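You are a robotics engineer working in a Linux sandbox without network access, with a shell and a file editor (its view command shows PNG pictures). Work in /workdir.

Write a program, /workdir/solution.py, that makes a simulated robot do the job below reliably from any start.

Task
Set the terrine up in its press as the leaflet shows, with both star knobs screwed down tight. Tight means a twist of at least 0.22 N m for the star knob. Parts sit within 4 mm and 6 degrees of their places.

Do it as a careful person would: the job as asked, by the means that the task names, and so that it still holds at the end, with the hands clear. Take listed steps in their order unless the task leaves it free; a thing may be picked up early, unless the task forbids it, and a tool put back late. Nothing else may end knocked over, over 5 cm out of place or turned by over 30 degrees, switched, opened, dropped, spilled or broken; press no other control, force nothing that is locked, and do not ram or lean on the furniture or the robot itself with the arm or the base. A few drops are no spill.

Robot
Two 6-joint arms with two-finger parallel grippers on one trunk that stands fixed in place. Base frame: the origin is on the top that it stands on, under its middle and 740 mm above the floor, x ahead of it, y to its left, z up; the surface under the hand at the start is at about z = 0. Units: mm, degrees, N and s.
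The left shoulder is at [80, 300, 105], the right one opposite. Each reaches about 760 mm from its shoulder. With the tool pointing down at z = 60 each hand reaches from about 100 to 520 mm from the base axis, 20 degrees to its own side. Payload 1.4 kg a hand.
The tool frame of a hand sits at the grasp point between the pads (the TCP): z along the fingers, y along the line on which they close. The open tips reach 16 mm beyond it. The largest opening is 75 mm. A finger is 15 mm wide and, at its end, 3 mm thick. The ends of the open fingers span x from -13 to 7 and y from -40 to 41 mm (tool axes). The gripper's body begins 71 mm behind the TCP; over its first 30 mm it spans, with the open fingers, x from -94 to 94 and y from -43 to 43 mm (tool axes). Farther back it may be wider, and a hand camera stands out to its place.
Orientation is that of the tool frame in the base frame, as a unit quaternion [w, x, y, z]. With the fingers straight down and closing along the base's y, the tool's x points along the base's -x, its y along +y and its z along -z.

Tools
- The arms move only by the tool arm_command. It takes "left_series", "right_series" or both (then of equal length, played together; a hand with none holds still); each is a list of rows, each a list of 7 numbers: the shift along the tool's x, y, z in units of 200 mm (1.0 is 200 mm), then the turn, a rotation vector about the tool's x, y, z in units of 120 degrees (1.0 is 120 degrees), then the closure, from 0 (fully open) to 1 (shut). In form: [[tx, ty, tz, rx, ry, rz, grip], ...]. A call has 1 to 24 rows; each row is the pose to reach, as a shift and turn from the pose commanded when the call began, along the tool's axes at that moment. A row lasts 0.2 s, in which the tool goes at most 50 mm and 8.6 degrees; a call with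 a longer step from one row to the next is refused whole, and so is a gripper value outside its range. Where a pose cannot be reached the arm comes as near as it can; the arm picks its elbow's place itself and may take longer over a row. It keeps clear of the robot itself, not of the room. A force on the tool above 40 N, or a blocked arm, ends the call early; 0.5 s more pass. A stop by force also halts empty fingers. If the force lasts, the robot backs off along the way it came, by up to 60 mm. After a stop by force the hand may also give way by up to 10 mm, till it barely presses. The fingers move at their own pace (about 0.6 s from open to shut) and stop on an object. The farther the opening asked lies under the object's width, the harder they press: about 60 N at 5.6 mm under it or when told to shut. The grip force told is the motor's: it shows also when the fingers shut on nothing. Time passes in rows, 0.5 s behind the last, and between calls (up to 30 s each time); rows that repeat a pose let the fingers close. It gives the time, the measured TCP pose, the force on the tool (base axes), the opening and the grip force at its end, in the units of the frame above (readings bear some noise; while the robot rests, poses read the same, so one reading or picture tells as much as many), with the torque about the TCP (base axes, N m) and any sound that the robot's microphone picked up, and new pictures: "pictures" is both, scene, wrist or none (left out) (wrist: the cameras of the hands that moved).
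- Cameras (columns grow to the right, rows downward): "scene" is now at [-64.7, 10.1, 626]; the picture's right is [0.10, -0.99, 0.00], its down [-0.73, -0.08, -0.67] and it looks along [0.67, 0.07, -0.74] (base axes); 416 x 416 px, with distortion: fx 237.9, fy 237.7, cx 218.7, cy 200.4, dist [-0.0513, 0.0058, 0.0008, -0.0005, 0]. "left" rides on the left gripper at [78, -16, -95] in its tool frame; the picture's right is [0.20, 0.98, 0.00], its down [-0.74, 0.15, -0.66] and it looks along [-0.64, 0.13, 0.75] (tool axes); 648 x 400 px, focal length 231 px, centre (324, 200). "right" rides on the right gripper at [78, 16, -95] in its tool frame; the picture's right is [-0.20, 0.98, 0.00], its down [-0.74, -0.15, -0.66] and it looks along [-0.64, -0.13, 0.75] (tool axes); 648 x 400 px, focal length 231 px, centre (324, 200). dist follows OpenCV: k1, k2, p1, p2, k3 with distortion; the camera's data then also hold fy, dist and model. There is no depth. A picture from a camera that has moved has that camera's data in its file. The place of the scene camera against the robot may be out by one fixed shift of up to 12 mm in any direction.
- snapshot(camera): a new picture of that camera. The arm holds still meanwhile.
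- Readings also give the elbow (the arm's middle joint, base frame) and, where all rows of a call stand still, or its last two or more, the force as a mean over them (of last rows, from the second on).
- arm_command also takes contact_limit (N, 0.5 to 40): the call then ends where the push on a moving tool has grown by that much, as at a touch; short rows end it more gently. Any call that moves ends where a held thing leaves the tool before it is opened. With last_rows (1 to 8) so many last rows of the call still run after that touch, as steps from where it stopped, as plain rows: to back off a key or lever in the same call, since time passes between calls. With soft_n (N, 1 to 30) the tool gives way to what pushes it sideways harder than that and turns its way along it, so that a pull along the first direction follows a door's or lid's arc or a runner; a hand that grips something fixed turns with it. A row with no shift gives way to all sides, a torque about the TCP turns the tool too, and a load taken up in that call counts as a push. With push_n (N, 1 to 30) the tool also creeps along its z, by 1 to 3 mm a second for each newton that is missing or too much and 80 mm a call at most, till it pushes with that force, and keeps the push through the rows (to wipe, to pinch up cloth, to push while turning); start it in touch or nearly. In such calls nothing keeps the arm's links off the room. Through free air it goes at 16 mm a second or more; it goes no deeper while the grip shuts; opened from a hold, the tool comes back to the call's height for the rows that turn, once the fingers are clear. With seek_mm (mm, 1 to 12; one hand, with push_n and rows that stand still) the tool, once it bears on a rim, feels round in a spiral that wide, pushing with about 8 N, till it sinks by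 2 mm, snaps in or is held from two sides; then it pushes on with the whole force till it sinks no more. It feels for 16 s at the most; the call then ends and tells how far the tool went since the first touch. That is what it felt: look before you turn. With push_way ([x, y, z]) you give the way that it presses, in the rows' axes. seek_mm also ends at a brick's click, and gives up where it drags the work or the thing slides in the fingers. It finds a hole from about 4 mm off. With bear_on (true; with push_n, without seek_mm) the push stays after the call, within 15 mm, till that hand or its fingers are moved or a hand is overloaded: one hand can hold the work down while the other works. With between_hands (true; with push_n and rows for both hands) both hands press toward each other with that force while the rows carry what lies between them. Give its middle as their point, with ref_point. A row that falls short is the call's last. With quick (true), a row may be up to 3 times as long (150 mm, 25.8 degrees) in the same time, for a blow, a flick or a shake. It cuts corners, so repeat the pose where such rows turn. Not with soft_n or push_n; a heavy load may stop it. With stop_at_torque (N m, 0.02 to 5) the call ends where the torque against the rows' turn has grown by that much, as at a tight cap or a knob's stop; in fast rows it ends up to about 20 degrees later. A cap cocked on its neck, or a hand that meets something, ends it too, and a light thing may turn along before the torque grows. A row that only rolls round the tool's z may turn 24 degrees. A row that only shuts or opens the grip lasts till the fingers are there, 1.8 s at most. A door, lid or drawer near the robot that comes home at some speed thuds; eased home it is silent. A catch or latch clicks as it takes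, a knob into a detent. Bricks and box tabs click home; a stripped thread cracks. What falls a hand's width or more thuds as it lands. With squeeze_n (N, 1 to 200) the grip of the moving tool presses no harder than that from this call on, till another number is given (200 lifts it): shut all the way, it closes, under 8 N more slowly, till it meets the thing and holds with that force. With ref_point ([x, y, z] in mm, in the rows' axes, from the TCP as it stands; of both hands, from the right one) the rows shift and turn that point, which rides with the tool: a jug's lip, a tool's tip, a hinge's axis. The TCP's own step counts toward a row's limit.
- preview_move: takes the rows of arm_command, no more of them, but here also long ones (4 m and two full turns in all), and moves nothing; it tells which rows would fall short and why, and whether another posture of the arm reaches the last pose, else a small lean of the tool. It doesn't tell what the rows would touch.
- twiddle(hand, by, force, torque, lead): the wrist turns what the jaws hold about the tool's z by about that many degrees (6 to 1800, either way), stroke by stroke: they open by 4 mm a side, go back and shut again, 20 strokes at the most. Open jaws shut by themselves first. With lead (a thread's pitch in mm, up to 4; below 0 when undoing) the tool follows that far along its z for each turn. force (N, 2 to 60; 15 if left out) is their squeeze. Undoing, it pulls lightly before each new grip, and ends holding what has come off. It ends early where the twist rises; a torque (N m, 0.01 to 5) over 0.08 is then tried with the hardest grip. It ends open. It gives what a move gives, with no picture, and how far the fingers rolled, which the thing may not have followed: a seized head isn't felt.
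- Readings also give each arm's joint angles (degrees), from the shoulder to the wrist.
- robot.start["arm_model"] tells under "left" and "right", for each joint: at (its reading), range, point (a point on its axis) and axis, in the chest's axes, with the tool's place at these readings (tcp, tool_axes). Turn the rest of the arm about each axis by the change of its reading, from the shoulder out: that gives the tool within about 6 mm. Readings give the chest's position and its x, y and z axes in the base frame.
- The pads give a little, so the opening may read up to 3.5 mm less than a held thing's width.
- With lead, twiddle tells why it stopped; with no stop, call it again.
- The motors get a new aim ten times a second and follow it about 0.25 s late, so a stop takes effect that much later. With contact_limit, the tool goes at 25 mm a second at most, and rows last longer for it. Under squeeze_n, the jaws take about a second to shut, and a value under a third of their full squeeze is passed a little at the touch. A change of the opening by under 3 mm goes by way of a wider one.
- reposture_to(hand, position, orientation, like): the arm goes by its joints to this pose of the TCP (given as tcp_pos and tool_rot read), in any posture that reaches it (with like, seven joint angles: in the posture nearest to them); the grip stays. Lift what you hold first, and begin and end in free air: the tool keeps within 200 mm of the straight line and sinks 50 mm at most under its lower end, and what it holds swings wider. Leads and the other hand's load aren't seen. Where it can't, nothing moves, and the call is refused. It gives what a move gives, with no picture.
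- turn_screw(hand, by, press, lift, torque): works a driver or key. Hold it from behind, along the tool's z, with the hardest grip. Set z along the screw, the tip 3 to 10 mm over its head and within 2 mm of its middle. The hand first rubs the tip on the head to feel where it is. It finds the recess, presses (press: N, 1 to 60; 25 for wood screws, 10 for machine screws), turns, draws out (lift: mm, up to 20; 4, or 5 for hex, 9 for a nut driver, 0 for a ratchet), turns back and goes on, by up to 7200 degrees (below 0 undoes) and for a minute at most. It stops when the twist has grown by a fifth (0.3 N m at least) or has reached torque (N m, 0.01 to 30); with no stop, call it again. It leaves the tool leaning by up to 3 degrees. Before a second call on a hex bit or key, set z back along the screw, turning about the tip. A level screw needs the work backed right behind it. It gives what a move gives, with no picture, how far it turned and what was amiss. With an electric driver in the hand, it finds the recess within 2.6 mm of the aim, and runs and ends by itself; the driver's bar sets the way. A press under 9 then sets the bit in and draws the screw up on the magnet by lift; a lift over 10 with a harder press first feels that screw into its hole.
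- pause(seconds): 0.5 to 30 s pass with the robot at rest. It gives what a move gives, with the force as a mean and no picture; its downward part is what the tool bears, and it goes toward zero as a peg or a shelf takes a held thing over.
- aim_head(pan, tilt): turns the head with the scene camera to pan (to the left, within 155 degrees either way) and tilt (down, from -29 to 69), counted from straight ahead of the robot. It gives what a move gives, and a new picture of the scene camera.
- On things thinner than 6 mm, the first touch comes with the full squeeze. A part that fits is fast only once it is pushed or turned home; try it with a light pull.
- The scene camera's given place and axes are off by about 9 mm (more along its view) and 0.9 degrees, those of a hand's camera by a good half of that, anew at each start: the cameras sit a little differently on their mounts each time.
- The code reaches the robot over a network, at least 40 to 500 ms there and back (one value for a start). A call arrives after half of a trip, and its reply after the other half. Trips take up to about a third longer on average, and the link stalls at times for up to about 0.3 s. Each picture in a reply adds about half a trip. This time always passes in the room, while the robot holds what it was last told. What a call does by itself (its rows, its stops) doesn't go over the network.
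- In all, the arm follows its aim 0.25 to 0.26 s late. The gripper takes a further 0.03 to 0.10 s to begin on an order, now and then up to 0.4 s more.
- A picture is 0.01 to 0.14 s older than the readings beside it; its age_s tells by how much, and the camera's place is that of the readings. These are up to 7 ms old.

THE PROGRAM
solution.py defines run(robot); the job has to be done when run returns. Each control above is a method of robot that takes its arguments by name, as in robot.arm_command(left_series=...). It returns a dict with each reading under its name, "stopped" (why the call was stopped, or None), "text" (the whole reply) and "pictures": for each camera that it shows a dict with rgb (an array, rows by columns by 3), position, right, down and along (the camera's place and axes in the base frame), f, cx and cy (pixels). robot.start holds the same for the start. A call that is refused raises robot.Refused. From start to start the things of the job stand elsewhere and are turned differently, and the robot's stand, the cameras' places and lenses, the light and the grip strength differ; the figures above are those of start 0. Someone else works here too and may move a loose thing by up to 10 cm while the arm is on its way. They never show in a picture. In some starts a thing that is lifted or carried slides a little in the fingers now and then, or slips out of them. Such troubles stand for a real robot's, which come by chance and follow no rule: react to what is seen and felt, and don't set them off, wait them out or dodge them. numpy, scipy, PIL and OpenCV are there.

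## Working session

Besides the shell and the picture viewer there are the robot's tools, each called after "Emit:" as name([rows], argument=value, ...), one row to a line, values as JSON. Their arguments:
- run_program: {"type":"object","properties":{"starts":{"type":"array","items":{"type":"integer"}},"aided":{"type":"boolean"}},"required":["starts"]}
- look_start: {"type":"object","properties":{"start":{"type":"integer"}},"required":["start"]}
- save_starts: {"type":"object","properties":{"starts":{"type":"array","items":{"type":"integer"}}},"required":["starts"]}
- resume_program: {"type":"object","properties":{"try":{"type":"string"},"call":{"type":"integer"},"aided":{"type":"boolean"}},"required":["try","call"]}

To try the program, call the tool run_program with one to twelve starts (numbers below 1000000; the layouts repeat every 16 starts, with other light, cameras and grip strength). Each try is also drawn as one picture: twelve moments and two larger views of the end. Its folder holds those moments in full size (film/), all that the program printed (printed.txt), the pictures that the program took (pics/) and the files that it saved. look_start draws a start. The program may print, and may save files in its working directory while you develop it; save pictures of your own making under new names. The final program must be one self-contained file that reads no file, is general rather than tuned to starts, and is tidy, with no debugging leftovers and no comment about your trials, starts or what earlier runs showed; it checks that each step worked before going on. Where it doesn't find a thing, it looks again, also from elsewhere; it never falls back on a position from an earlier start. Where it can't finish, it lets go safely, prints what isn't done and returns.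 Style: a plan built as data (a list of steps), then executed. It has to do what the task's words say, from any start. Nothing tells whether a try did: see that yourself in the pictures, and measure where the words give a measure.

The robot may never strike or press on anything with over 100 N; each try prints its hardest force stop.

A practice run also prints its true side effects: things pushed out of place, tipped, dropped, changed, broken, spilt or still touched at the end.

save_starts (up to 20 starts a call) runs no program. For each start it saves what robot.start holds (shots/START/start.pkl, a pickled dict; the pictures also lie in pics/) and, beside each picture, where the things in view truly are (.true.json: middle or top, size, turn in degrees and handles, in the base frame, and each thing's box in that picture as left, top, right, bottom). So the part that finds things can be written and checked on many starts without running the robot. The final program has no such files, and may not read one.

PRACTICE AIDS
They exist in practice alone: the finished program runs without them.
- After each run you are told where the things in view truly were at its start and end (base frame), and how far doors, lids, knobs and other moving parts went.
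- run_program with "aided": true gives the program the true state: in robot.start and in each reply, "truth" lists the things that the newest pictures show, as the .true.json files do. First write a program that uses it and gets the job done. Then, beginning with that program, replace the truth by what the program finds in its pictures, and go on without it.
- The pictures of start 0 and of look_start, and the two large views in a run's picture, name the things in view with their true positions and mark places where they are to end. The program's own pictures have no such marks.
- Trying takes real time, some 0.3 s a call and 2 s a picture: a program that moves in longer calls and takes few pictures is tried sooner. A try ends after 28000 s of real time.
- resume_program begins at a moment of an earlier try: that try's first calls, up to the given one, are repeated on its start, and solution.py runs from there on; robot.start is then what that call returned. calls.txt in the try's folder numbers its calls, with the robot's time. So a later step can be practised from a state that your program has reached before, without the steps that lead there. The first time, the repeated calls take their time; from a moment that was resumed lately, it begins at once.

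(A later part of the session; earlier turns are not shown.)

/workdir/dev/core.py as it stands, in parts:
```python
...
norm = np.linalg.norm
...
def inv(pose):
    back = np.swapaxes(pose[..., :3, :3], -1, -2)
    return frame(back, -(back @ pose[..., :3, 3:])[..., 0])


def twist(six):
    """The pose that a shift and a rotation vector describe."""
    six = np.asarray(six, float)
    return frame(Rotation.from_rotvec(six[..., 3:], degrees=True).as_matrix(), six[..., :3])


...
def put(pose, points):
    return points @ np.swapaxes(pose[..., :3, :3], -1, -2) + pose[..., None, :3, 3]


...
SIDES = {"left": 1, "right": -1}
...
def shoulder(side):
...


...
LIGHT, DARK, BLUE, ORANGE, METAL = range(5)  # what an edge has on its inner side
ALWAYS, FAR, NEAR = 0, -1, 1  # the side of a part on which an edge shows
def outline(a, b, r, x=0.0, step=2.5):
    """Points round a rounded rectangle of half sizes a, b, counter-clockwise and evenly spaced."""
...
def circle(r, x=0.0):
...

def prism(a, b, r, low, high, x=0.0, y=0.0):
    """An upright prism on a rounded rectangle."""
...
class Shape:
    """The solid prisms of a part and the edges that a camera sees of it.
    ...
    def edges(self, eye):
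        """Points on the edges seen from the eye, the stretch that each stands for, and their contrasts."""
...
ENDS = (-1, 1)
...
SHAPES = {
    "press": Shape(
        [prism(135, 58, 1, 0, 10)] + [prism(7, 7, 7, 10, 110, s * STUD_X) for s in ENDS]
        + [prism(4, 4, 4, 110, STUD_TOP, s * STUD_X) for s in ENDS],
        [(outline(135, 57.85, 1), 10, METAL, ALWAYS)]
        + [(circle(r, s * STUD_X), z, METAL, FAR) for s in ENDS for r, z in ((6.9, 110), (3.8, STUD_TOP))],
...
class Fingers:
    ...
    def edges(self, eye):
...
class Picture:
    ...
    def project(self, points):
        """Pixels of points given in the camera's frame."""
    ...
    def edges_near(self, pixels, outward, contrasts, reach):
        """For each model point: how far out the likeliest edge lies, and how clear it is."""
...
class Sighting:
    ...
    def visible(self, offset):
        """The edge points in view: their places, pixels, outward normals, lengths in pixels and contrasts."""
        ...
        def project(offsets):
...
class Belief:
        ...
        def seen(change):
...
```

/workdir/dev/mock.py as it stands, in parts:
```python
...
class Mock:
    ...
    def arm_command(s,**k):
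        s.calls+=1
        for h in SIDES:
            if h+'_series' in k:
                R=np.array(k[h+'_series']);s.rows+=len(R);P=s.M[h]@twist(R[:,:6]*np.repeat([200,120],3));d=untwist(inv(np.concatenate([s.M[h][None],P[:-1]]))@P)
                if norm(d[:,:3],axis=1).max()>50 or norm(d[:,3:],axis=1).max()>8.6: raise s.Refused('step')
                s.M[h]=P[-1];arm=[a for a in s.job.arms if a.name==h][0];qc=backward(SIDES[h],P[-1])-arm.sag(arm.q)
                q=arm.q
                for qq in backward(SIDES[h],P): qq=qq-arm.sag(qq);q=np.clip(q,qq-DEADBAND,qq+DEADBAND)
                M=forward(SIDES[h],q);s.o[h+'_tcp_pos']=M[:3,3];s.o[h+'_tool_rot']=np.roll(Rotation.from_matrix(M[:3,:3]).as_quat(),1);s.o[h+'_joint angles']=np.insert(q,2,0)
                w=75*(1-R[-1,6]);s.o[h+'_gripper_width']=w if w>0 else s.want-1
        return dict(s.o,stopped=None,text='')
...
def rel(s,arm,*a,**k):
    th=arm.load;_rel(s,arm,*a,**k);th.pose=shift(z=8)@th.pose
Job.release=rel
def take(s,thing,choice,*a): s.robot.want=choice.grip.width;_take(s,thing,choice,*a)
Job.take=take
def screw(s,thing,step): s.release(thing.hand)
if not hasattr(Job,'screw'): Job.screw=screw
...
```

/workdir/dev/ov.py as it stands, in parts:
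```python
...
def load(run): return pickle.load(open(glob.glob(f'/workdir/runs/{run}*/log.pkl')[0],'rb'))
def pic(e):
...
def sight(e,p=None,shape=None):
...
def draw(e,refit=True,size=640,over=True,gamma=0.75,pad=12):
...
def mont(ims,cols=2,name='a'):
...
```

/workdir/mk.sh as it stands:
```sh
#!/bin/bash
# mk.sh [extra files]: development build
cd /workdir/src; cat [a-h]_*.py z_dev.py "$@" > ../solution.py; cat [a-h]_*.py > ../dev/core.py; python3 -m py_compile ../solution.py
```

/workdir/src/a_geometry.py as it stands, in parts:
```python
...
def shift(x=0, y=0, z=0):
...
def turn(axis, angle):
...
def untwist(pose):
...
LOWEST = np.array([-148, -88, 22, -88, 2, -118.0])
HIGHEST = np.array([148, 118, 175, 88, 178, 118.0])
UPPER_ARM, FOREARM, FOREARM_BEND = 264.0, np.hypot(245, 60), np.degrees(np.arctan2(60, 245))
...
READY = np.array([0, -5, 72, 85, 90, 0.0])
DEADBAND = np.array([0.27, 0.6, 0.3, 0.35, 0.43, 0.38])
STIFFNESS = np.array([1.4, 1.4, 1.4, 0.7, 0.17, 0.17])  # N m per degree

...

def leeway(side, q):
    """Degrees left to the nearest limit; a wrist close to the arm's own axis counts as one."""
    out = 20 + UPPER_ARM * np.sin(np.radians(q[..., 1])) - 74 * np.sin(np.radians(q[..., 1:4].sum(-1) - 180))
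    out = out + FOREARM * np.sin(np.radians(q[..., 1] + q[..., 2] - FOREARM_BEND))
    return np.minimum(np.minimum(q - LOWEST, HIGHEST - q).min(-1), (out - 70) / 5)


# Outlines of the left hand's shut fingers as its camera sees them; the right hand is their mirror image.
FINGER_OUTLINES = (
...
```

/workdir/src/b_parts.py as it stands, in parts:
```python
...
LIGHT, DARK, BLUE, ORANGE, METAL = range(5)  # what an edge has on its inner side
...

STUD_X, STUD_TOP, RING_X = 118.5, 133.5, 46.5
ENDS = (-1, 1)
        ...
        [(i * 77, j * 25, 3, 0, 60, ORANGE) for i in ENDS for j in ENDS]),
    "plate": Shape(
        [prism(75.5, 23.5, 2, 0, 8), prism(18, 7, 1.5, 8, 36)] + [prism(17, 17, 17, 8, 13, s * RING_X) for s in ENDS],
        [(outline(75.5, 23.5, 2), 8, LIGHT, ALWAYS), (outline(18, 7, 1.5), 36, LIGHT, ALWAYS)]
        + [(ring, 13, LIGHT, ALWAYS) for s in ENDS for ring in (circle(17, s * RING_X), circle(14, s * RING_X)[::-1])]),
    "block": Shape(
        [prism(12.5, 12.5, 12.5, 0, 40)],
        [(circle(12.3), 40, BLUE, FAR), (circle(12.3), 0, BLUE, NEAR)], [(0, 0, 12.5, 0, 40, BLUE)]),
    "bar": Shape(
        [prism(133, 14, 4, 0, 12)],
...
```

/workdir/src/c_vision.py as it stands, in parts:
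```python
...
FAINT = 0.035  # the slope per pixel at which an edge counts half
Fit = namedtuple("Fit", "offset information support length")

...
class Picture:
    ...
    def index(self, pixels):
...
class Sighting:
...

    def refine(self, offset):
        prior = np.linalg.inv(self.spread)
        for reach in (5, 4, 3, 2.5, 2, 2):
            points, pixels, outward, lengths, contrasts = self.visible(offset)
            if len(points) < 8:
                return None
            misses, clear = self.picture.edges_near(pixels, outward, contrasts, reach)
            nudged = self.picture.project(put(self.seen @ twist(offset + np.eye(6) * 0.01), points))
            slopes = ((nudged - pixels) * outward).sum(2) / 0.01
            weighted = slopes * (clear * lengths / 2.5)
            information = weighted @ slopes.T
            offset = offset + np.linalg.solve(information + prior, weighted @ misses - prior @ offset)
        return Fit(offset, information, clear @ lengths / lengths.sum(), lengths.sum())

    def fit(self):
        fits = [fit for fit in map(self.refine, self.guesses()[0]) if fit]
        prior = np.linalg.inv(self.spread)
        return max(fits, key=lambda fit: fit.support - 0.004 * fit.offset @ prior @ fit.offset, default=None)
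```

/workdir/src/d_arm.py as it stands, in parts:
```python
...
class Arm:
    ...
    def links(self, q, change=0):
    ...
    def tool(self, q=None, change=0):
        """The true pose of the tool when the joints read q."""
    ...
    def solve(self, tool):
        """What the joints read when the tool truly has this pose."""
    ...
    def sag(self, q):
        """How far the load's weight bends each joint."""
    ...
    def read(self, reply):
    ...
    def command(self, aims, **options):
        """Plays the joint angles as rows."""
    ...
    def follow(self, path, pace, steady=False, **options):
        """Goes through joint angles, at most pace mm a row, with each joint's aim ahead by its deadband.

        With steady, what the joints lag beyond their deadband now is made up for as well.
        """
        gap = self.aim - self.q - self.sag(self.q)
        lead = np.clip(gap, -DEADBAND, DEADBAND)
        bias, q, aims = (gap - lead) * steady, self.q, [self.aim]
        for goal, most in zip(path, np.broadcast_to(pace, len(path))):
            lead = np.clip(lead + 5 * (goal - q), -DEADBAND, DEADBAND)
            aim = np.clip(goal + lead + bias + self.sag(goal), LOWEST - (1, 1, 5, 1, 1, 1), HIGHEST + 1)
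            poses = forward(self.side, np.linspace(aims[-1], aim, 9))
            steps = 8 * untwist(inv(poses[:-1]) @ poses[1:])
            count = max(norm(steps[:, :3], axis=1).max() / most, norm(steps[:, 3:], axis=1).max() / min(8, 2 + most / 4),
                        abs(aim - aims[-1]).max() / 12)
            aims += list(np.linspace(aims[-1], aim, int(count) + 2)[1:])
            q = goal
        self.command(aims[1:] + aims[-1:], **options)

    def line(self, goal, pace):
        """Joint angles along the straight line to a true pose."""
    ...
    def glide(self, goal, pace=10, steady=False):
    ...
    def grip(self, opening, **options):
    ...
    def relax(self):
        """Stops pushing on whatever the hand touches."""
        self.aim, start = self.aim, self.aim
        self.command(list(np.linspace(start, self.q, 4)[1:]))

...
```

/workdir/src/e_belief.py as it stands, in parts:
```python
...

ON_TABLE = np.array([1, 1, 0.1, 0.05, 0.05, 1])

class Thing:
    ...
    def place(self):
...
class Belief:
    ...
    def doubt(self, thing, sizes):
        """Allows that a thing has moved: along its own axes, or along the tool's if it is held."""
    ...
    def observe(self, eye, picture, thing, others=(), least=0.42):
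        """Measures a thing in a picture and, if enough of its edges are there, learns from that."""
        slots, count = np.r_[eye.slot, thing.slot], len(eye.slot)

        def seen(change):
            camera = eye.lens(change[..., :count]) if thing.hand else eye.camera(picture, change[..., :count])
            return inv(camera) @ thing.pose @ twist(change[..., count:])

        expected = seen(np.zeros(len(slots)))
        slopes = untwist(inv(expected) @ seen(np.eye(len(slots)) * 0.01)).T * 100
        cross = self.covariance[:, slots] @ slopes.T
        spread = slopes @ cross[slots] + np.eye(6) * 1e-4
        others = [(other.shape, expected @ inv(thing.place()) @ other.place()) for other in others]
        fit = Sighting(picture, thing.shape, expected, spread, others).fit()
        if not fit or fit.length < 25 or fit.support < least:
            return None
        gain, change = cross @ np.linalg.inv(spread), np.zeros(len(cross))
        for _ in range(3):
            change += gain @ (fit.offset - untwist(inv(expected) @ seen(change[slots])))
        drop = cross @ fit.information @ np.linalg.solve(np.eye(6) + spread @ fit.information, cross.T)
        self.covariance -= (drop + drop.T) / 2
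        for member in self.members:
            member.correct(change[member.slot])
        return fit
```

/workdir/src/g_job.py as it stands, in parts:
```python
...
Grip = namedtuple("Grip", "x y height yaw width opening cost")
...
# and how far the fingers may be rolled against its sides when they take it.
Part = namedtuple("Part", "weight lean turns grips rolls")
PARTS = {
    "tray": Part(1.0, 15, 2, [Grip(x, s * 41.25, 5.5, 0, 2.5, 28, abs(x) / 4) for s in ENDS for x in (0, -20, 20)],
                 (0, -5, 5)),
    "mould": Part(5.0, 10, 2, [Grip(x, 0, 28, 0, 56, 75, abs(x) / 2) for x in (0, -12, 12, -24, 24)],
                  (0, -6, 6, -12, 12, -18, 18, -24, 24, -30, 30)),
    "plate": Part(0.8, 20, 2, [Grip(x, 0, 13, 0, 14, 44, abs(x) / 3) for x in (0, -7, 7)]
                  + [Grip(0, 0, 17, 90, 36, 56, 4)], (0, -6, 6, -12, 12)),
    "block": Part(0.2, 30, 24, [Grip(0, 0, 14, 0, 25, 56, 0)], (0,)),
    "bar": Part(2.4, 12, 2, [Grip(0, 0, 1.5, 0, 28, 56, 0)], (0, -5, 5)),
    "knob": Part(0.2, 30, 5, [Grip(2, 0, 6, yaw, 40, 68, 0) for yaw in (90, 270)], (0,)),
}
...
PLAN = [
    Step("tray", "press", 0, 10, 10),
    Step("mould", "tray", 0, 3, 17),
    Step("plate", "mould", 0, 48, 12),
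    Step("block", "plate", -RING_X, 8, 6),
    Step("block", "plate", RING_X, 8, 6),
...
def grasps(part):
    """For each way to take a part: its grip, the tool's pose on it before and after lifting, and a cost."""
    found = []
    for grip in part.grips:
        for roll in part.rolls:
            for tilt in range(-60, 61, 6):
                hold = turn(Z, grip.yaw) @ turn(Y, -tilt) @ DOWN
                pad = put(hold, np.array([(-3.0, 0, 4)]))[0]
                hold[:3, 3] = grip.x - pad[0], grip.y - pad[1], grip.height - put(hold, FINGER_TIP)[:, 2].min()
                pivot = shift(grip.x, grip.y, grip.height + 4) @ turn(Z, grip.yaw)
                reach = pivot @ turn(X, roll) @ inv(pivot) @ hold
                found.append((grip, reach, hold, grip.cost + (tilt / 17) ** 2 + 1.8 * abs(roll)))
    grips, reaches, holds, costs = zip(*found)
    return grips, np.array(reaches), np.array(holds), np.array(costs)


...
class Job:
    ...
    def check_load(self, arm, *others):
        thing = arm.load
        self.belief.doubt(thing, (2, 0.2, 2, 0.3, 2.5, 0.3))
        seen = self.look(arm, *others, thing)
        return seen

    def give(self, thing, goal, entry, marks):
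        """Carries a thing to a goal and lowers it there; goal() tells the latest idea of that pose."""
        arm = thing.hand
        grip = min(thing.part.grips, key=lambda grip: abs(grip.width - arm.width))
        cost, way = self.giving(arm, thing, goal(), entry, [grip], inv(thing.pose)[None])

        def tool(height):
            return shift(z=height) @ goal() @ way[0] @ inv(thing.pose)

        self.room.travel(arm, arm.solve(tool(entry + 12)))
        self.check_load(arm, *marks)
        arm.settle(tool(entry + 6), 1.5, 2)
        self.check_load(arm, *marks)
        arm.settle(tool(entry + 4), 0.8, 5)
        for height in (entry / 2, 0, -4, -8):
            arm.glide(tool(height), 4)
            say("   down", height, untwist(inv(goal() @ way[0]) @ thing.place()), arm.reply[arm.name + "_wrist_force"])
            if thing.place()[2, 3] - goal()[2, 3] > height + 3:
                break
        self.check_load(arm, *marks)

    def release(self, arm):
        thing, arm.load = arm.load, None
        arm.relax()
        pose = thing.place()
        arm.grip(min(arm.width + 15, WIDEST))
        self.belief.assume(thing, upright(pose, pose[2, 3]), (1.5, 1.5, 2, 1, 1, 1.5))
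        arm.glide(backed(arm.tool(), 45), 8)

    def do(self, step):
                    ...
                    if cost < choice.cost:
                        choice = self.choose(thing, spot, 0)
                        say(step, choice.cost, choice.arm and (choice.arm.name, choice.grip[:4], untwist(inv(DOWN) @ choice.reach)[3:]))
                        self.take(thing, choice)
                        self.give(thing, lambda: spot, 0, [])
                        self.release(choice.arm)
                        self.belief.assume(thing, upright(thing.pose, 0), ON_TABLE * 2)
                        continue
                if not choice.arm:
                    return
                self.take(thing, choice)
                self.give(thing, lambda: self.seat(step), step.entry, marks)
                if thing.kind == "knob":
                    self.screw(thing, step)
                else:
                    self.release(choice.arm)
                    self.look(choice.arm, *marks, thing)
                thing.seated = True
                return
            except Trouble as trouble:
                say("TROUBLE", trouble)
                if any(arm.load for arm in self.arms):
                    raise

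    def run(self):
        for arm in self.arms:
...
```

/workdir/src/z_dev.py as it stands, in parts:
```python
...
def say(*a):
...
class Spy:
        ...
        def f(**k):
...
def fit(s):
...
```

```bash
cd /workdir/dev; cat > fr.py <<'E'
from st import *
import PIL.Image,PIL.ImageDraw
rows=[]
for run in sys.argv[1:]:
  for e in load(run):
    if e['kind']!='move' or len(e['aims'])<3: continue
    A=np.vstack([e['a0'],e['aims']]);d=A[-2]-A[-3];d2=A[-2]-A[max(-5,-len(A))];dq=e['q']-e['q0']
    side=SIDES[e['h']];f,w,t=links(side,e['q']);sh=shoulder(side)[:2,3]
    r=norm(w[:2,3]-sh);el=norm(f[:2,3]-sh)*np.sign(e['q'][1]+4)
    for j in range(6):
        if abs(dq[j])>0.6 and d[j]*d2[j]>0 and abs(d2[j])>0.3: rows.append((j,side,np.sign(d[j]),r,r-el,(A[-1]-e['q']-e['sag'])[j],abs(d[j]),bool(e['load'] and e['load'][0] in('mould','bar'))))
R=np.array(rows)
im=np.full((700,1260,3),255,np.uint8)
for j in range(6):
    x0,y0=(j%3)*420,(j//3)*350+175
    for v in (-1,-.5,0,.5,1): cv2.line(im,(x0,int(y0-v*110)),(x0+410,int(y0-v*110)),(200,200,200) if v else (0,0,0))
    for _,side,s,r,r3,lag,d,ld in R[R[:,0]==j]:
        x={1:r*0.75,2:r3*1.3}.get(j,min(d,3)*130)
        cv2.circle(im,(int(x0+x),int(y0-lag*110)),4 if ld else 2,((0,0,255) if s>0 else (255,0,0)) if side>0 else ((0,140,255) if s>0 else (200,200,0)),1 if ld else -1)
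cv2.imwrite('../v/a.png',im)
E
python3 fr.py 013
```

```text
(no output)
```

View /workdir/v/a.png

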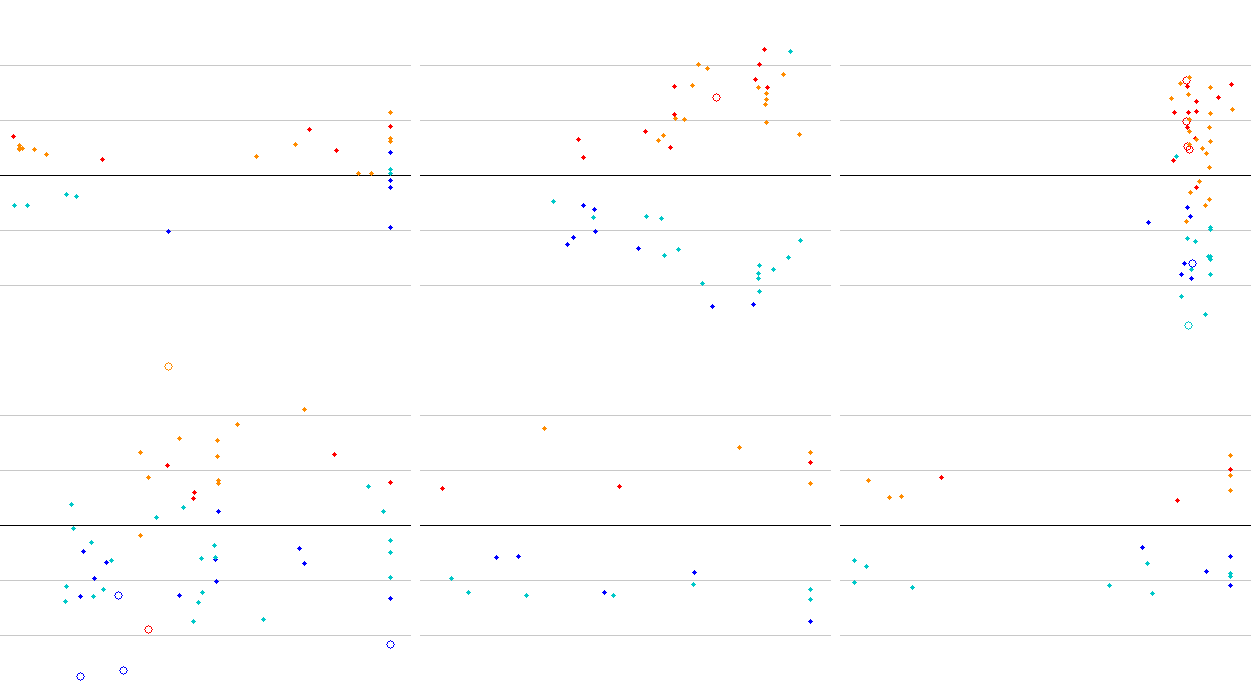

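```bash
cd /workdir/dev; cat > dims.py <<'E'
from ov import *
def fitdims(E,make,p0,sig,iters=(5,4,3,3,2.5,2,2,2),verbose=True,bias=0.25):
    names=list(p0);p=np.array([p0[k] for k in names],float);pp=p.copy();sig=np.array([sig.get(k,1.5) for k in names]) 
    P=[pic(e) for e in E];offs=[]
    for e,q in zip(E,P):
        f=sight(e,q,make(**dict(zip(names,p)))).fit();offs.append(np.r_[f.offset if f else np.zeros(6),0])
    for reach in iters:
        H=np.diag(1/sig**2);g=H@(pp-p);keep=[];sup=[];per={}
        sh=make(**dict(zip(names,p)));dsh=[make(**dict(zip(names,p+0.002*np.eye(len(p))[i]))) for i in range(len(p))]
        for k,(e,q) in enumerate(zip(E,P)):
            S=sight(e,q,sh);pts,px,out,ln,c=S.visible(offs[k][:6])
            if len(pts)<8: continue
            pose=S.seen@twist(offs[k][:6]);eye=inv(pose)[:3,3];allp=sh.edges(eye)[0]
            idx=np.array([np.argmin(abs(allp-x).sum(1)) for x in pts])
            m,cl=q.edges_near(px+out*offs[k][6],out,c,reach);w=cl*ln/2.5
            Jo=((q.project(put(S.seen@twist(offs[k][:6]+np.eye(6)*0.01),pts))-px)*out).sum(2)/0.01;Jo=np.vstack([Jo,np.ones(len(px))])
            Jp=[]
            for d in dsh:
                a=d.edges(eye)[0];Jp.append(((q.project(put(pose,a[idx]))-px)*out).sum(1)/0.002 if len(a)==len(allp) else np.zeros(len(px)))
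            Jp=np.array(Jp);Jp[abs(Jp)>20]=0
            pr=np.zeros((7,7));pr[:6,:6]=np.linalg.inv(S.spread*2);pr[6,6]=1/bias**2
            A=(Jo*w)@Jo.T+pr;B=(Jo*w)@Jp.T;b=(Jo*w)@m-pr@offs[k]
            H+=(Jp*w)@Jp.T-B.T@np.linalg.solve(A,B);g+=(Jp*w)@m-B.T@np.linalg.solve(A,b);keep.append((k,A,B,b));sup.append(cl@ln/ln.sum())
        d=np.linalg.solve(H,g);p+=d
        for k,A,B,b in keep: offs[k]+=np.linalg.solve(A,b-B@d)
    sd=np.sqrt(np.diag(np.linalg.inv(H)))
    if verbose: print(len(sup),'sup %.2f min %.2f'%(np.mean(sup),np.min(sup)),' '.join('%s=%.2f(%.2f)'%t for t in zip(names,p,sd)),'bias %.2f'%np.mean([o[6] for o in offs]))
    return dict(zip(names,p))
def obs(runs,kind,ok=None):
    return [e for r in runs for f in glob.glob(f'/workdir/runs/{r}*/log.pkl') for e in pickle.load(open(f,'rb')) if e['kind']=='obs' and e['thing']==kind and (ok is None or ok(e))]
E
python3 - <<'E'
from dims import *
def plate(a,b,an,bn,t,ha,hb,rx,ro,ri,rh):
    return Shape([prism(a,b,2,0,t),prism(ha,hb,1.5,t,36)]+[prism(ro,ro,ro,t,rh,s*rx) for s in ENDS],
      [(outline(a,b,2),t,LIGHT,FAR),(outline(an,bn,2),t,LIGHT,NEAR),(outline(ha,hb,1.5),36,LIGHT,FAR)]+[(ring,rh,LIGHT,ALWAYS) for s in ENDS for ring in (circle(ro,s*rx),circle(ri,s*rx)[::-1])])
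E=obs(['013'],'plate',lambda e:e['n']<110)
p=fitdims(E,plate,dict(a=75.5,b=23.5,an=75.5,bn=23.5,t=8,ha=18,hb=7,rx=47.5,ro=17,ri=14,rh=16),dict(a=.1,b=.1))
SHAPES['plate']=plate(**p)
E=obs(['013'],'plate',lambda e:e['n'] in (79,81,116,141));mont([draw(e) for e in E])
E
```

```text
8 sup 0.71 min 0.69 a=75.43(0.09) b=23.51(0.09) an=75.48(0.05) bn=23.50(0.02) t=8.62(0.31) ha=17.70(0.12) hb=6.35(0.47) rx=48.01(0.08) ro=17.18(0.05) ri=13.48(0.08) rh=16.47(0.30) bias 0.39
```

View /workdir/v/a.png

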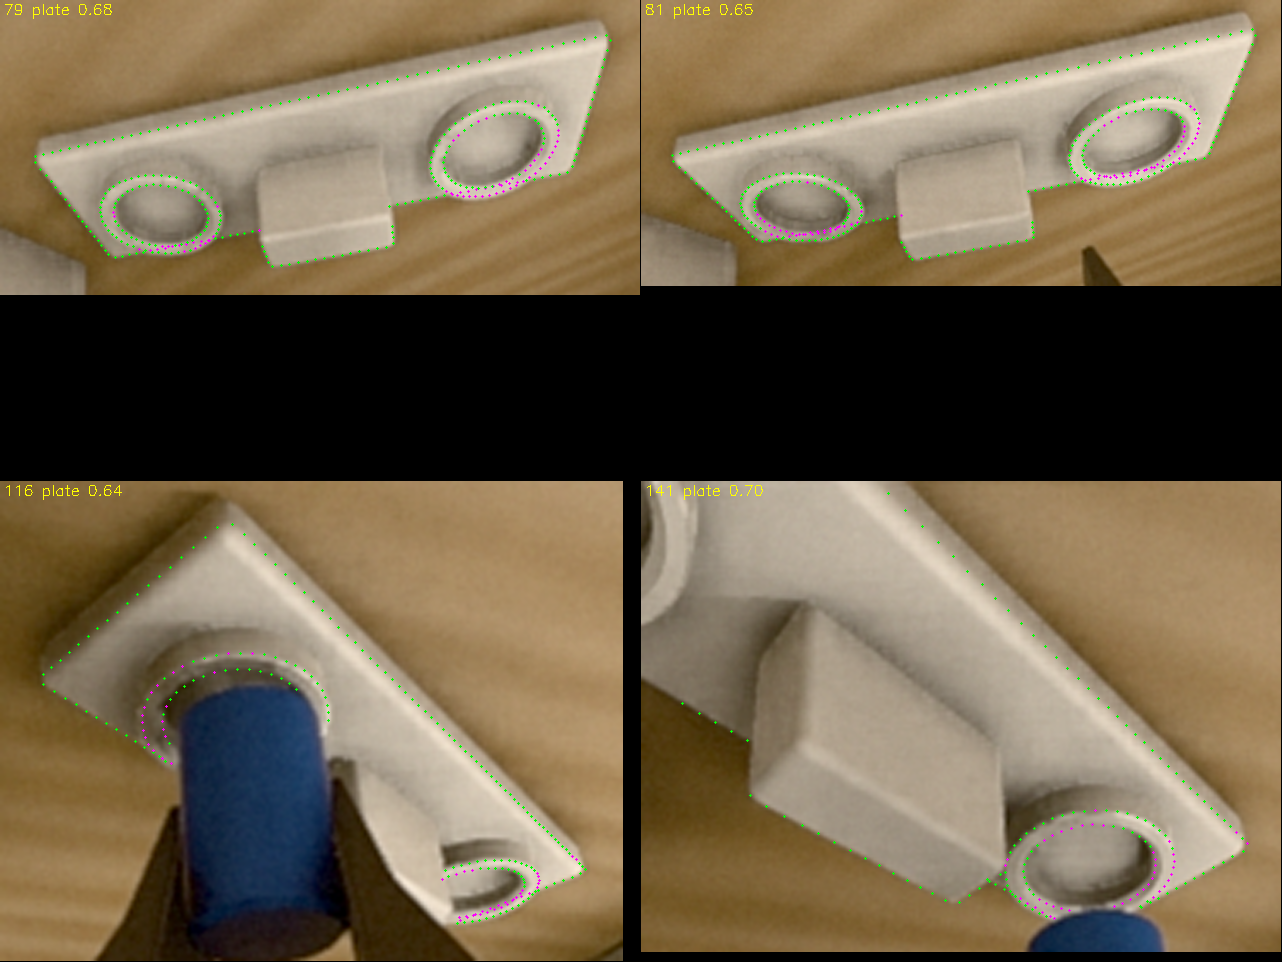

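```bash
cd /workdir; python3 - <<'E'
def sub(p,*pairs):
    s=open('src/'+p).read()
    for a,b in pairs:
        if isinstance(a,tuple): i=s.index(a[0]);j=s.index(a[1],i);s=s[:i]+b+s[j:]
        else:
            assert s.count(a)==1,(p,a,s.count(a));s=s.replace(a,b)
    open('src/'+p,'w').write(s)
import inspect
open('dev/ed.py','w').write('''def sub(p,*pairs):
    s=open('/workdir/src/'+p).read()
    for a,b in pairs:
        if isinstance(a,tuple): i=s.index(a[0]);j=s.index(a[1],i) if a[1] else len(s);s=s[:i]+b+s[j:]
        else:
            assert s.count(a)==1,(p,a,s.count(a));s=s.replace(a,b)
    open('/workdir/src/'+p,'w').write(s)
''')
sub('a_geometry.py',("DEADBAND = np.array([0.27, 0.6, 0.3, 0.35, 0.43, 0.38])\n",""),("[1.4, 1.4, 1.4, 0.7, 0.17, 0.17]","[1.4, 1.4, 1.4, 0.17, 0.17, 0.17]"),
 (("def leeway","# Outlines of"),'''def outreach(q):
    """How far the wrist is from the arm's upright axis."""
    out = 20 + UPPER_ARM * np.sin(np.radians(q[..., 1])) - 74 * np.sin(np.radians(q[..., 1:4].sum(-1) - 180))
    return out + FOREARM * np.sin(np.radians(q[..., 1] + q[..., 2] - FOREARM_BEND))


def leeway(side, q):
    """Degrees left to the nearest limit; a wrist close to the arm's own axis counts as one."""
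    return np.minimum(np.minimum(q - LOWEST, HIGHEST - q).min(-1), (outreach(q) - 70) / 5)


def deadband(q):
    """How far friction keeps each joint behind its aim; the shoulder's grows with its burden."""
    return np.array([0.22, 0.1 + 0.0017 * outreach(q), 0.55, 0.5, 0.48, 0.4])


'''))
sub('b_parts.py',("118.5, 133.5, 46.5","118.5, 133.5, 48.0"),
 (('    "plate": Shape(','    "bar": Shape('),'''    "plate": Shape(
        [prism(75.5, 23.5, 2, 0, 8.6), prism(18, 7, 1.5, 8, 36)] + [prism(17, 17, 17, 8, 16.5, s * RING_X) for s in ENDS],
        [(outline(75.5, 23.5, 2), 8.6, LIGHT, ALWAYS), (outline(17.8, 6.6, 1.5), 36, LIGHT, FAR)]
        + [(ring, 16.5, LIGHT, ALWAYS) for s in ENDS for ring in (circle(17.3, s * RING_X), circle(13.6, s * RING_X)[::-1])]),
    "block": Shape(
        [prism(12.5, 12.5, 12.5, 0, 40)],
        [(circle(12.3), 40, DARK, FAR), (circle(11.8), 0, DARK, NEAR)], [(0, 0, 12, 0, 37, DARK)]),
'''))
sub('c_vision.py',(("    def refine(self, offset):","    def fit(self):"),'''    def refine(self, offset):
        """Moves the shape onto the edges nearby.  These may all seem a little swollen or shrunk."""
        prior, state = np.diag(np.full(7, 1 / SWELL ** 2)), np.r_[offset, 0]
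        prior[:6, :6] = np.linalg.inv(self.spread)
        for reach in (5, 4, 3, 2.5, 2, 2):
            points, pixels, outward, lengths, contrasts = self.visible(state[:6])
            if len(points) < 8:
                return None
            misses, clear = self.picture.edges_near(pixels + outward * state[6], outward, contrasts, reach)
            nudged = self.picture.project(put(self.seen @ twist(state[:6] + np.eye(6) * 0.01), points))
            slopes = np.vstack([((nudged - pixels) * outward).sum(2) / 0.01, np.ones(len(points))])
            weighted = slopes * (clear * lengths / 4)
            known = weighted @ slopes.T
            state = state + np.linalg.solve(known + prior, weighted @ misses - prior @ state)
        information = known[:6, :6] - np.outer(known[6, :6], known[6, :6]) / (known + prior)[6, 6]
        return Fit(state[:6], information, clear @ lengths / lengths.sum(), lengths.sum())

'''),("Fit = namedtuple","SWELL = 0.5  # pixels by which a picture may show things too large or small\nFit = namedtuple"))
sub('e_belief.py',("np.eye(6) * 1e-4","np.diag(FIT_ERROR ** 2)"),("ON_TABLE = ","FIT_ERROR = np.array([0.2, 0.2, 0.25, 0.15, 0.15, 0.08])\nON_TABLE = "))
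sub('d_arm.py',(("        gap = self.aim - self.q - self.sag(self.q)","            aim = np.clip(goal"),'''        gap = self.aim - self.q - self.sag(self.q)
        lead = np.clip(gap, -deadband(self.q), deadband(self.q))
        bias, q, aims = (gap - lead) * steady, self.q, [self.aim]
        for goal, most in zip(path, np.broadcast_to(pace, len(path))):
            lead = np.clip(lead + 5 * (goal - q), -deadband(goal), deadband(goal))
'''),("        self.command(aims[1:] + aims[-1:], **options)","        self.command(aims[1:-1] + [aims[-1] + (aims[-2] - aims[-1]) * rest for rest in (0.45, 0.15, 0.03, 0)], **options)"),
 ("        self.aim, start = self.aim, self.aim\n        self.command(list(np.linspace(start, self.q, 4)[1:]))","        self.command(list(np.linspace(self.aim, self.q, 4)[1:]))"))
sub('g_job.py',
 ('''Part = namedtuple("Part", "weight lean turns grips rolls")''','''Part = namedtuple("Part", "weight lean turns grips tilt rolls")'''),
 ("                 (0, -5, 5)),\n    \"mould\"","                 48, (0, -5, 5)),\n    \"mould\""),("                  (0, -6, 6, -12, 12, -18","                  48, (0, -6, 6, -12, 12, -18"),
 ("56, 4)], (0, -6","56, 4)], 48, (0, -6"),("56, 0)], (0,)),\n    \"bar\"","56, 0)], 48, (0,)),\n    \"bar\""),("Grip(0, 0, 1.5, 0, 28, 56, 0)], (0, -5, 5))","Grip(0, 0, 1, 0, 28, 46, 0)], 36, (0, -4, 4, -8, 8, -12, 12))"),
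 ("(90, 270)], (0,))","(90, 270)], 42, (0,))"),("range(-60, 61, 6)","range(-part.tilt, part.tilt + 1, 6)"),
 ("Part(5.0, 10","Part(4.8, 10"),
 ("                reach = pivot @ turn(X, roll) @ inv(pivot) @ hold\n","                reach = pivot @ turn(X, roll) @ inv(pivot) @ hold\n                reach[2, 3] += max(0, 1 + grip.opening / 2 * abs(np.sin(np.radians(roll))) - grip.height)\n"),
 ('''"press", 0, 10, 10)''','''"press", 0, 10.5, 10)'''),('''"tray", 0, 3, 17)''','''"tray", 0, 3.5, 17)'''),("-RING_X, 8, 6","-RING_X, 8.6, 8"),(" RING_X, 8, 6"," RING_X, 8.6, 8"),
 ("self.belief.doubt(thing, (2, 0.2, 2, 0.3, 2.5, 0.3))","self.belief.doubt(thing, (0.7, 0.2, 1.2, 0.3, 1.5, 0.3))"),
 (("        for height in (entry / 2, 0, -4, -8):","    def release"),'''        def above():
            return thing.place()[2, 3] - goal()[2, 3]

        def report(tag):
            say("   ", tag, untwist(inv(goal() @ way[0]) @ thing.place()), arm.reply[arm.name + "_wrist_force"])

        report("ready")
        if thing.kind == "knob":
            entry += 3
        height, wiggles = entry + 4, 0
        while height > -14:
            height -= 5
            arm.glide(tool(height), 3)
            report("down %.0f" % height)
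            while above() > max(height + 6, 3) and wiggles < 4:
                wiggles += 1
                self.check_load(arm, *marks)
                phase = np.radians(np.arange(1, 23) * 360 / 11)
                size = wiggles * 1.2 * np.sin(phase / 4) ** 0.5
                sway = size * np.sin(1.5 * phase) * 40 / max(thing.shape.half[0], 80)
                path = goal() @ shift(size * np.cos(phase), size * np.sin(phase), height) @ turn(Z, sway)
                arm.follow(arm.solve(path @ way[0] @ inv(thing.pose)), 20)
                report("wiggle")
            if above() > height + 6:
                break
        self.check_load(arm, *marks)

'''),
 ("                if not choice.arm:\n                    return","                if not choice.arm:\n                    raise SystemExit"),
 ("                if any(arm.load for arm in self.arms):\n                    raise\n","                if any(arm.load for arm in self.arms):\n                    raise\n        raise SystemExit\n"))
s=open('dev/mock.py').read().replace("qq-DEADBAND,qq+DEADBAND","qq-deadband(qq),qq+deadband(qq)").replace("th.pose=shift(z=8)@th.pose","th.pose[2,3]=s.goal()[2,3]").replace("Job.release=rel","Job.release=rel\n_give=Job.give\ndef give(s,thing,goal,*a,**k): s.goal=goal;return _give(s,thing,goal,*a,**k)\nJob.give=give");open('dev/mock.py','w').write(s)
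E
sed -i 's/size = wiggles \* 1.2 \* np.sin(phase \/ 4) \*\* 0.5/size = wiggles * 1.2 * abs(np.sin(phase \/ 4)) ** 0.5/' src/g_job.py
./mk.sh y_test.py; cd dev; python3 mock.py 0 1 2 7 9 | sed 's/ *\(left\|right\)/\1/g' | cut -c1-420
```

```text
tray 16left | mould 34left | plate 18right | block 13right | block 13right | bar 30right | knob 15right | knob 22left | == start 0 calls 168 rows 1297 cpu 5
tray 16right | mould 94right | mould relay 26 [220. -70.] 105 | mould 12left | mould 16right | plate 21right | block 13right | block 15right | bar inf None | bar relay inf [465. 105.] 60 | 
```

Emit:
run_program(starts=[0,2,9,14], aided=true)

```text
start 0: the program crashed; ended at 939 s after 451 calls; force stops 0; side effects: none; picture: runs/014_start0/film.png
truly, at the start (base frame, mm): terrine press middle [380.0, 17.0, 67.0], turned -2.0 degrees; drip tray middle [287.0, 258.0, 10.0], turned 164.0 degrees; terrine mould middle [557.0, 241.0, 30.0], turned -169.0 degrees; pressing plate middle [565.0, -399.0, 18.0], turned 59.0 degrees; bridge bar middle [553.0, -83.0, 6.0], turned -92.0 degrees; pusher block middle [465.0, -233.0, 20.0], turned -140.0 degrees; pusher block middle [399.0, -230.0, 20.0], turned 143.0 degrees; star knob middle [405.0, -93.0, 12.0], turned -155.0 degrees; star knob middle [290.0, -199.0, 12.0], turned -136.0 degrees; tart shell middle [357.0, -487.0, 12.0], turned 124.0 degrees; salmon cone middle [463.0, -518.0, 49.0], turned 90.0 degrees; tart shell middle [277.0, -487.0, 12.0], turned 90.0 degrees; avocado cone middle [527.0, -518.0, 49.0], turned 90.0 degrees; pastry tray middle [317.0, -527.0, 6.0], turned -90.0 degrees; cone stand middle [495.0, -550.0, 15.0], turned -90.0 degrees; tart shell middle [357.0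, -567.0, 12.0], turned 141.0 degrees
truly, at the end (base frame, mm): terrine press middle [350.0, -14.0, 67.0], turned 9.0 degrees; drip tray middle [351.0, -13.0, 21.0], turned -171.0 degrees; terrine mould middle [351.0, -12.0, 45.0], turned -171.0 degrees; pressing plate middle [350.0, -12.0, 78.0], turned -170.0 degrees; bridge bar middle [350.0, -14.0, 116.0], turned -171.0 degrees; pusher block middle [397.0, -3.0, 90.0], turned -91.0 degrees; pusher block middle [303.0, -20.0, 90.0], turned -180.0 degrees; star knob middle [233.0, -33.0, 134.0], turned 67.0 degrees; star knob middle [290.0, -199.0, 12.0], turned -136.0 degrees; terrine press leaflet middle [680.0, 18.0, 133.0], turned -93.0 degrees
[90] TROUBLE the plate has been moved
[439] TROUBLE the right arm stopped: stopped in row 14 (right hand): the held thing left the tool; the commanded pose is now the measured one
[451] TROUBLE the right arm stopped: stopped in row 22 (right hand): the held thing left the tool; the commanded pose is now the measured one
[451] real 1411 cpu 15
Traceback (most recent call last):
  File "solution.py", line 1221, in run
    try: Job(Spy(robot)).run()
         ~~~~~~~~~~~~~~~~~~~^^
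  File "solution.py", line 1162, in run
    self.do(step)
    ~~~~~~~^^^^^^
  File "solution.py", line 1142, in do
    self.give(thing, lambda: self.seat(step), step.entry, marks)
    ~~~~~~~~~^^^^^^^^^^^^^^^^^^^^^^^^^^^^^^^^^^^^^^^^^^^^^^^^^^^
  File "solution.py", line 1080, in give
    self.room.travel(arm, arm.solve(tool(entry + 12)))
    ~~~~~~~~~~~~~~~~^^^^^^^^^^^^^^^^^^^^^^^^^^^^^^^^^^
  File "solution.py", line 824, in travel
    arm.follow(np.vstack([fine[marks], goal]), 44)
    ~~~~~~~~~~^^^^^^^^^^^^^^^^^^^^^^^^^^^^^^^^^^^^
  File "solution.py", line 615, in follow
    self.command(aims[1:-1] + [aims[-1] + (aims[-2] - aims[-1]) * rest for rest in (0.45, 0.15, 0.03, 0)], **options)
    ~~~~~~~~~~~~^^^^^^^^^^^^^^^^^^^^^^^^^^^^^^^^^^^^^^^^^^^^^^^^^^^^^^^^^^^^^^^^^^^^^^^^^^^^^^^^^^^^^^^^^^^^^^^^^^^^^
  File "solution.py", line 1187, in cmd
    try: _cmd(s, aims, **k)
         ~~~~^^^^^^^^^^^^^^
  File "solution.py", line 596, in command
    raise Trouble(f"the {self.name} arm stopped: {reply['stopped'] or 'out of reach'}")
<run_path>.Trouble: the right arm stopped: stopped in row 22 (right hand): the held thing left the tool; the commanded pose is now the measured one

start 2: the program ran to its end; ended at 1107 s after 515 calls; force stops 0; side effects: none; picture: runs/014_start2/film.png
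truly, at the start (base frame, mm): terrine press middle [365.0, 39.0, 67.0], turned -95.0 degrees; drip tray middle [256.0, 421.0, 10.0], turned 109.0 degrees; terrine mould middle [410.0, 237.0, 30.0], turned -3.0 degrees; pressing plate middle [551.0, -223.0, 18.0], turned 6.0 degrees; bridge bar middle [172.0, 99.0, 6.0], turned 59.0 degrees; pusher block middle [451.0, -135.0, 20.0], turned 77.0 degrees; pusher block middle [314.0, -217.0, 20.0], turned -86.0 degrees; star knob middle [499.0, 23.0, 12.0], turned -34.0 degrees; star knob middle [273.0, -160.0, 12.0], turned -144.0 degrees; tart shell middle [357.0, -387.0, 12.0], turned 124.0 degrees; salmon cone middle [463.0, -418.0, 49.0], turned 90.0 degrees; tart shell middle [277.0, -387.0, 12.0], turned 90.0 degrees; pastry tray middle [317.0, -427.0, 6.0], turned -90.0 degrees; salmon cone middle [463.0, -482.0, 49.0], turned 90.0 degrees; tart shell middle [357.0, -467.0, 12.0], turned 141.0 degrees; cone stand middle [495.0, -450.0, 15.0], turned -90.0 degrees
truly, at the end (base frame, mm): terrine press middle [367.0, 39.0, 67.0], turned -96.0 degrees; drip tray middle [368.0, 41.0, 21.0], turned -96.0 degrees; terrine mould middle [369.0, 42.0, 45.0], turned -95.0 degrees; pressing plate middle [368.0, 45.0, 85.0], turned 85.0 degrees; bridge bar middle [367.0, 40.0, 125.0], turned 84.0 degrees; pusher block middle [363.0, -5.0, 92.0], turned 114.0 degrees; pusher block middle [372.0, 93.0, 103.0], turned -33.0 degrees; star knob middle [499.0, 23.0, 12.0], turned -34.0 degrees; star knob middle [552.0, 94.0, 20.0], turned 113.0 degrees; terrine press leaflet middle [660.0, 111.0, 133.0], turned -88.0 degrees
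[51] TROUBLE the mould has been moved
[515] real 1593 cpu 16

start 9: the program ran to its end; ended at 1095 s after 515 calls; force stops 0; side effects: none; picture: runs/014_start9/film.png
truly, at the start (base frame, mm): terrine press middle [313.0, 117.0, 67.0], turned -88.0 degrees; drip tray middle [232.0, 411.0, 10.0], turned -1.0 degrees; terrine mould middle [421.0, 465.0, 30.0], turned 97.0 degrees; pressing plate middle [398.0, -177.0, 18.0], turned -91.0 degrees; bridge bar middle [127.0, 98.0, 6.0], turned -67.0 degrees; pusher block middle [336.0, -85.0, 20.0], turned 135.0 degrees; pusher block middle [153.0, -232.0, 20.0], turned 118.0 degrees; star knob middle [74.0, -89.0, 12.0], turned 32.0 degrees; star knob middle [258.0, -140.0, 12.0], turned 58.0 degrees; avocado cone middle [427.0, -368.0, 49.0], turned 90.0 degrees; salmon cone middle [363.0, -368.0, 49.0], turned 90.0 degrees; cone stand middle [395.0, -400.0, 15.0], turned -90.0 degrees; avocado cone middle [427.0, -432.0, 49.0], turned 90.0 degrees; salmon cone middle [363.0, -432.0, 49.0], turned 90.0 degrees; tart shell middle [257.0, -337.0, 12.0], turned 124.0 degrees; tart shell middle [257.0, -417.0, 12.0], turned 141.0 degrees
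truly, at the end (base frame, mm): terrine press middle [314.0, 117.0, 67.0], turned -89.0 degrees; drip tray middle [315.0, 116.0, 21.0], turned -89.0 degrees; terrine mould middle [317.0, 116.0, 45.0], turned 91.0 degrees; pressing plate middle [316.0, 115.0, 78.0], turned -88.0 degrees; bridge bar middle [218.0, 116.0, 6.0], turned -80.0 degrees; pusher block middle [223.0, 241.0, 13.0], turned -171.0 degrees; pusher block middle [160.0, 110.0, 13.0], turned 73.0 degrees; star knob middle [241.0, 177.0, 21.0], turned -108.0 degrees; star knob middle [295.0, 275.0, 12.0], turned 52.0 degrees; terrine press leaflet middle [558.0, 59.0, 133.0], turned -83.0 degrees; tart shell middle [177.0, -417.0, 12.0], turned 107.0 degrees; tart shell middle [177.0, -337.0, 12.0], turned 90.0 degrees
[24] TROUBLE the tray has been moved
[423] TROUBLE the left arm stopped: stopped in row 8 (left hand): the held thing left the tool; the commanded pose is now the measured one
[507] TROUBLE the left arm stopped: stopped in row 4 (left hand): the held thing left the tool; the commanded pose is now the measured one
[511] TROUBLE the knob has been moved
[515] TROUBLE the knob has been moved
[515] real 1268 cpu 18

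start 14: the program crashed; ended at 781 s after 386 calls; force stops 0; side effects: none; picture: runs/014_start14/film.png
truly, at the start (base frame, mm): terrine press middle [313.0, 103.0, 67.0], turned -3.0 degrees; drip tray middle [235.0, 288.0, 10.0], turned 43.0 degrees; terrine mould middle [491.0, 343.0, 30.0], turned 61.0 degrees; pressing plate middle [375.0, -86.0, 18.0], turned -6.0 degrees; bridge bar middle [167.0, -191.0, 6.0], turned -92.0 degrees; pusher block middle [394.0, -177.0, 20.0], turned -48.0 degrees; pusher block middle [225.0, -134.0, 20.0], turned 114.0 degrees; star knob middle [237.0, -235.0, 12.0], turned 145.0 degrees; star knob middle [437.0, -301.0, 12.0], turned 97.0 degrees; salmon cone middle [413.0, -468.0, 49.0], turned 90.0 degrees; avocado cone middle [477.0, -468.0, 49.0], turned 90.0 degrees; tart shell middle [307.0, -437.0, 12.0], turned 124.0 degrees; cone stand middle [445.0, -500.0, 15.0], turned -90.0 degrees; salmon cone middle [413.0, -532.0, 49.0], turned 90.0 degrees; pastry tray middle [267.0, -477.0, 6.0], turned -90.0 degrees; avocado cone middle [477.0, -532.0, 49.0], turned 90.0 degrees
truly, at the end (base frame, mm): terrine press middle [291.0, 178.0, 67.0], turned 30.0 degrees; drip tray middle [293.0, 178.0, 21.0], turned 31.0 degrees; terrine mould middle [295.0, 178.0, 45.0], turned 31.0 degrees; pressing plate middle [295.0, 177.0, 78.0], turned 30.0 degrees; bridge bar middle [292.0, 177.0, 116.0], turned 30.0 degrees; pusher block middle [337.0, 201.0, 90.0], turned -14.0 degrees; pusher block middle [253.0, 152.0, 90.0], turned 152.0 degrees; star knob middle [190.0, 118.0, 134.0], turned 55.0 degrees; star knob middle [437.0, -301.0, 12.0], turned 97.0 degrees; tart shell middle [227.0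, -517.0, 12.0], turned 107.0 degrees; tart shell middle [227.0, -437.0, 12.0], turned 90.0 degrees; terrine press leaflet middle [629.0, 10.0, 133.0], turned -89.0 degrees
[354] TROUBLE the left arm stopped: stopped in row 7 (left hand): the held thing left the tool; the commanded pose is now the measured one
[358] TROUBLE the knob has been moved
[386] TROUBLE the left arm stopped: stopped in row 13 (left hand): the held thing left the tool; the commanded pose is now the measured one
[386] real 1207 cpu 13
Traceback (most recent call last):
  File "solution.py", line 1221, in run
    try: Job(Spy(robot)).run()
         ~~~~~~~~~~~~~~~~~~~^^
  File "solution.py", line 1162, in run
    self.do(step)
    ~~~~~~~^^^^^^
  File "solution.py", line 1144, in do
    self.screw(thing, step)
    ~~~~~~~~~~^^^^^^^^^^^^^
  File "solution.py", line 1233, in screw
    rep('start'); arc(t0, 0, -90, -4); rep('first')
                  ~~~^^^^^^^^^^^^^^^^
  File "solution.py", line 1231, in arc
    arm.follow(path, 40)
    ~~~~~~~~~~^^^^^^^^^^
  File "solution.py", line 615, in follow
    self.command(aims[1:-1] + [aims[-1] + (aims[-2] - aims[-1]) * rest for rest in (0.45, 0.15, 0.03, 0)], **options)
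    ~~~~~~~~~~~~^^^^^^^^^^^^^^^^^^^^^^^^^^^^^^^^^^^^^^^^^^^^^^^^^^^^^^^^^^^^^^^^^^^^^^^^^^^^^^^^^^^^^^^^^^^^^^^^^^^^^
  File "solution.py", line 1187, in cmd
    try: _cmd(s, aims, **k)
         ~~~~^^^^^^^^^^^^^^
  File "solution.py", line 596, in command
    raise Trouble(f"the {self.name} arm stopped: {reply['stopped'] or 'out of reach'}")
<run_path>.Trouble: the left arm stopped: stopped in row 13 (left hand): the held thing left the tool; the commanded pose is now the measured one
```

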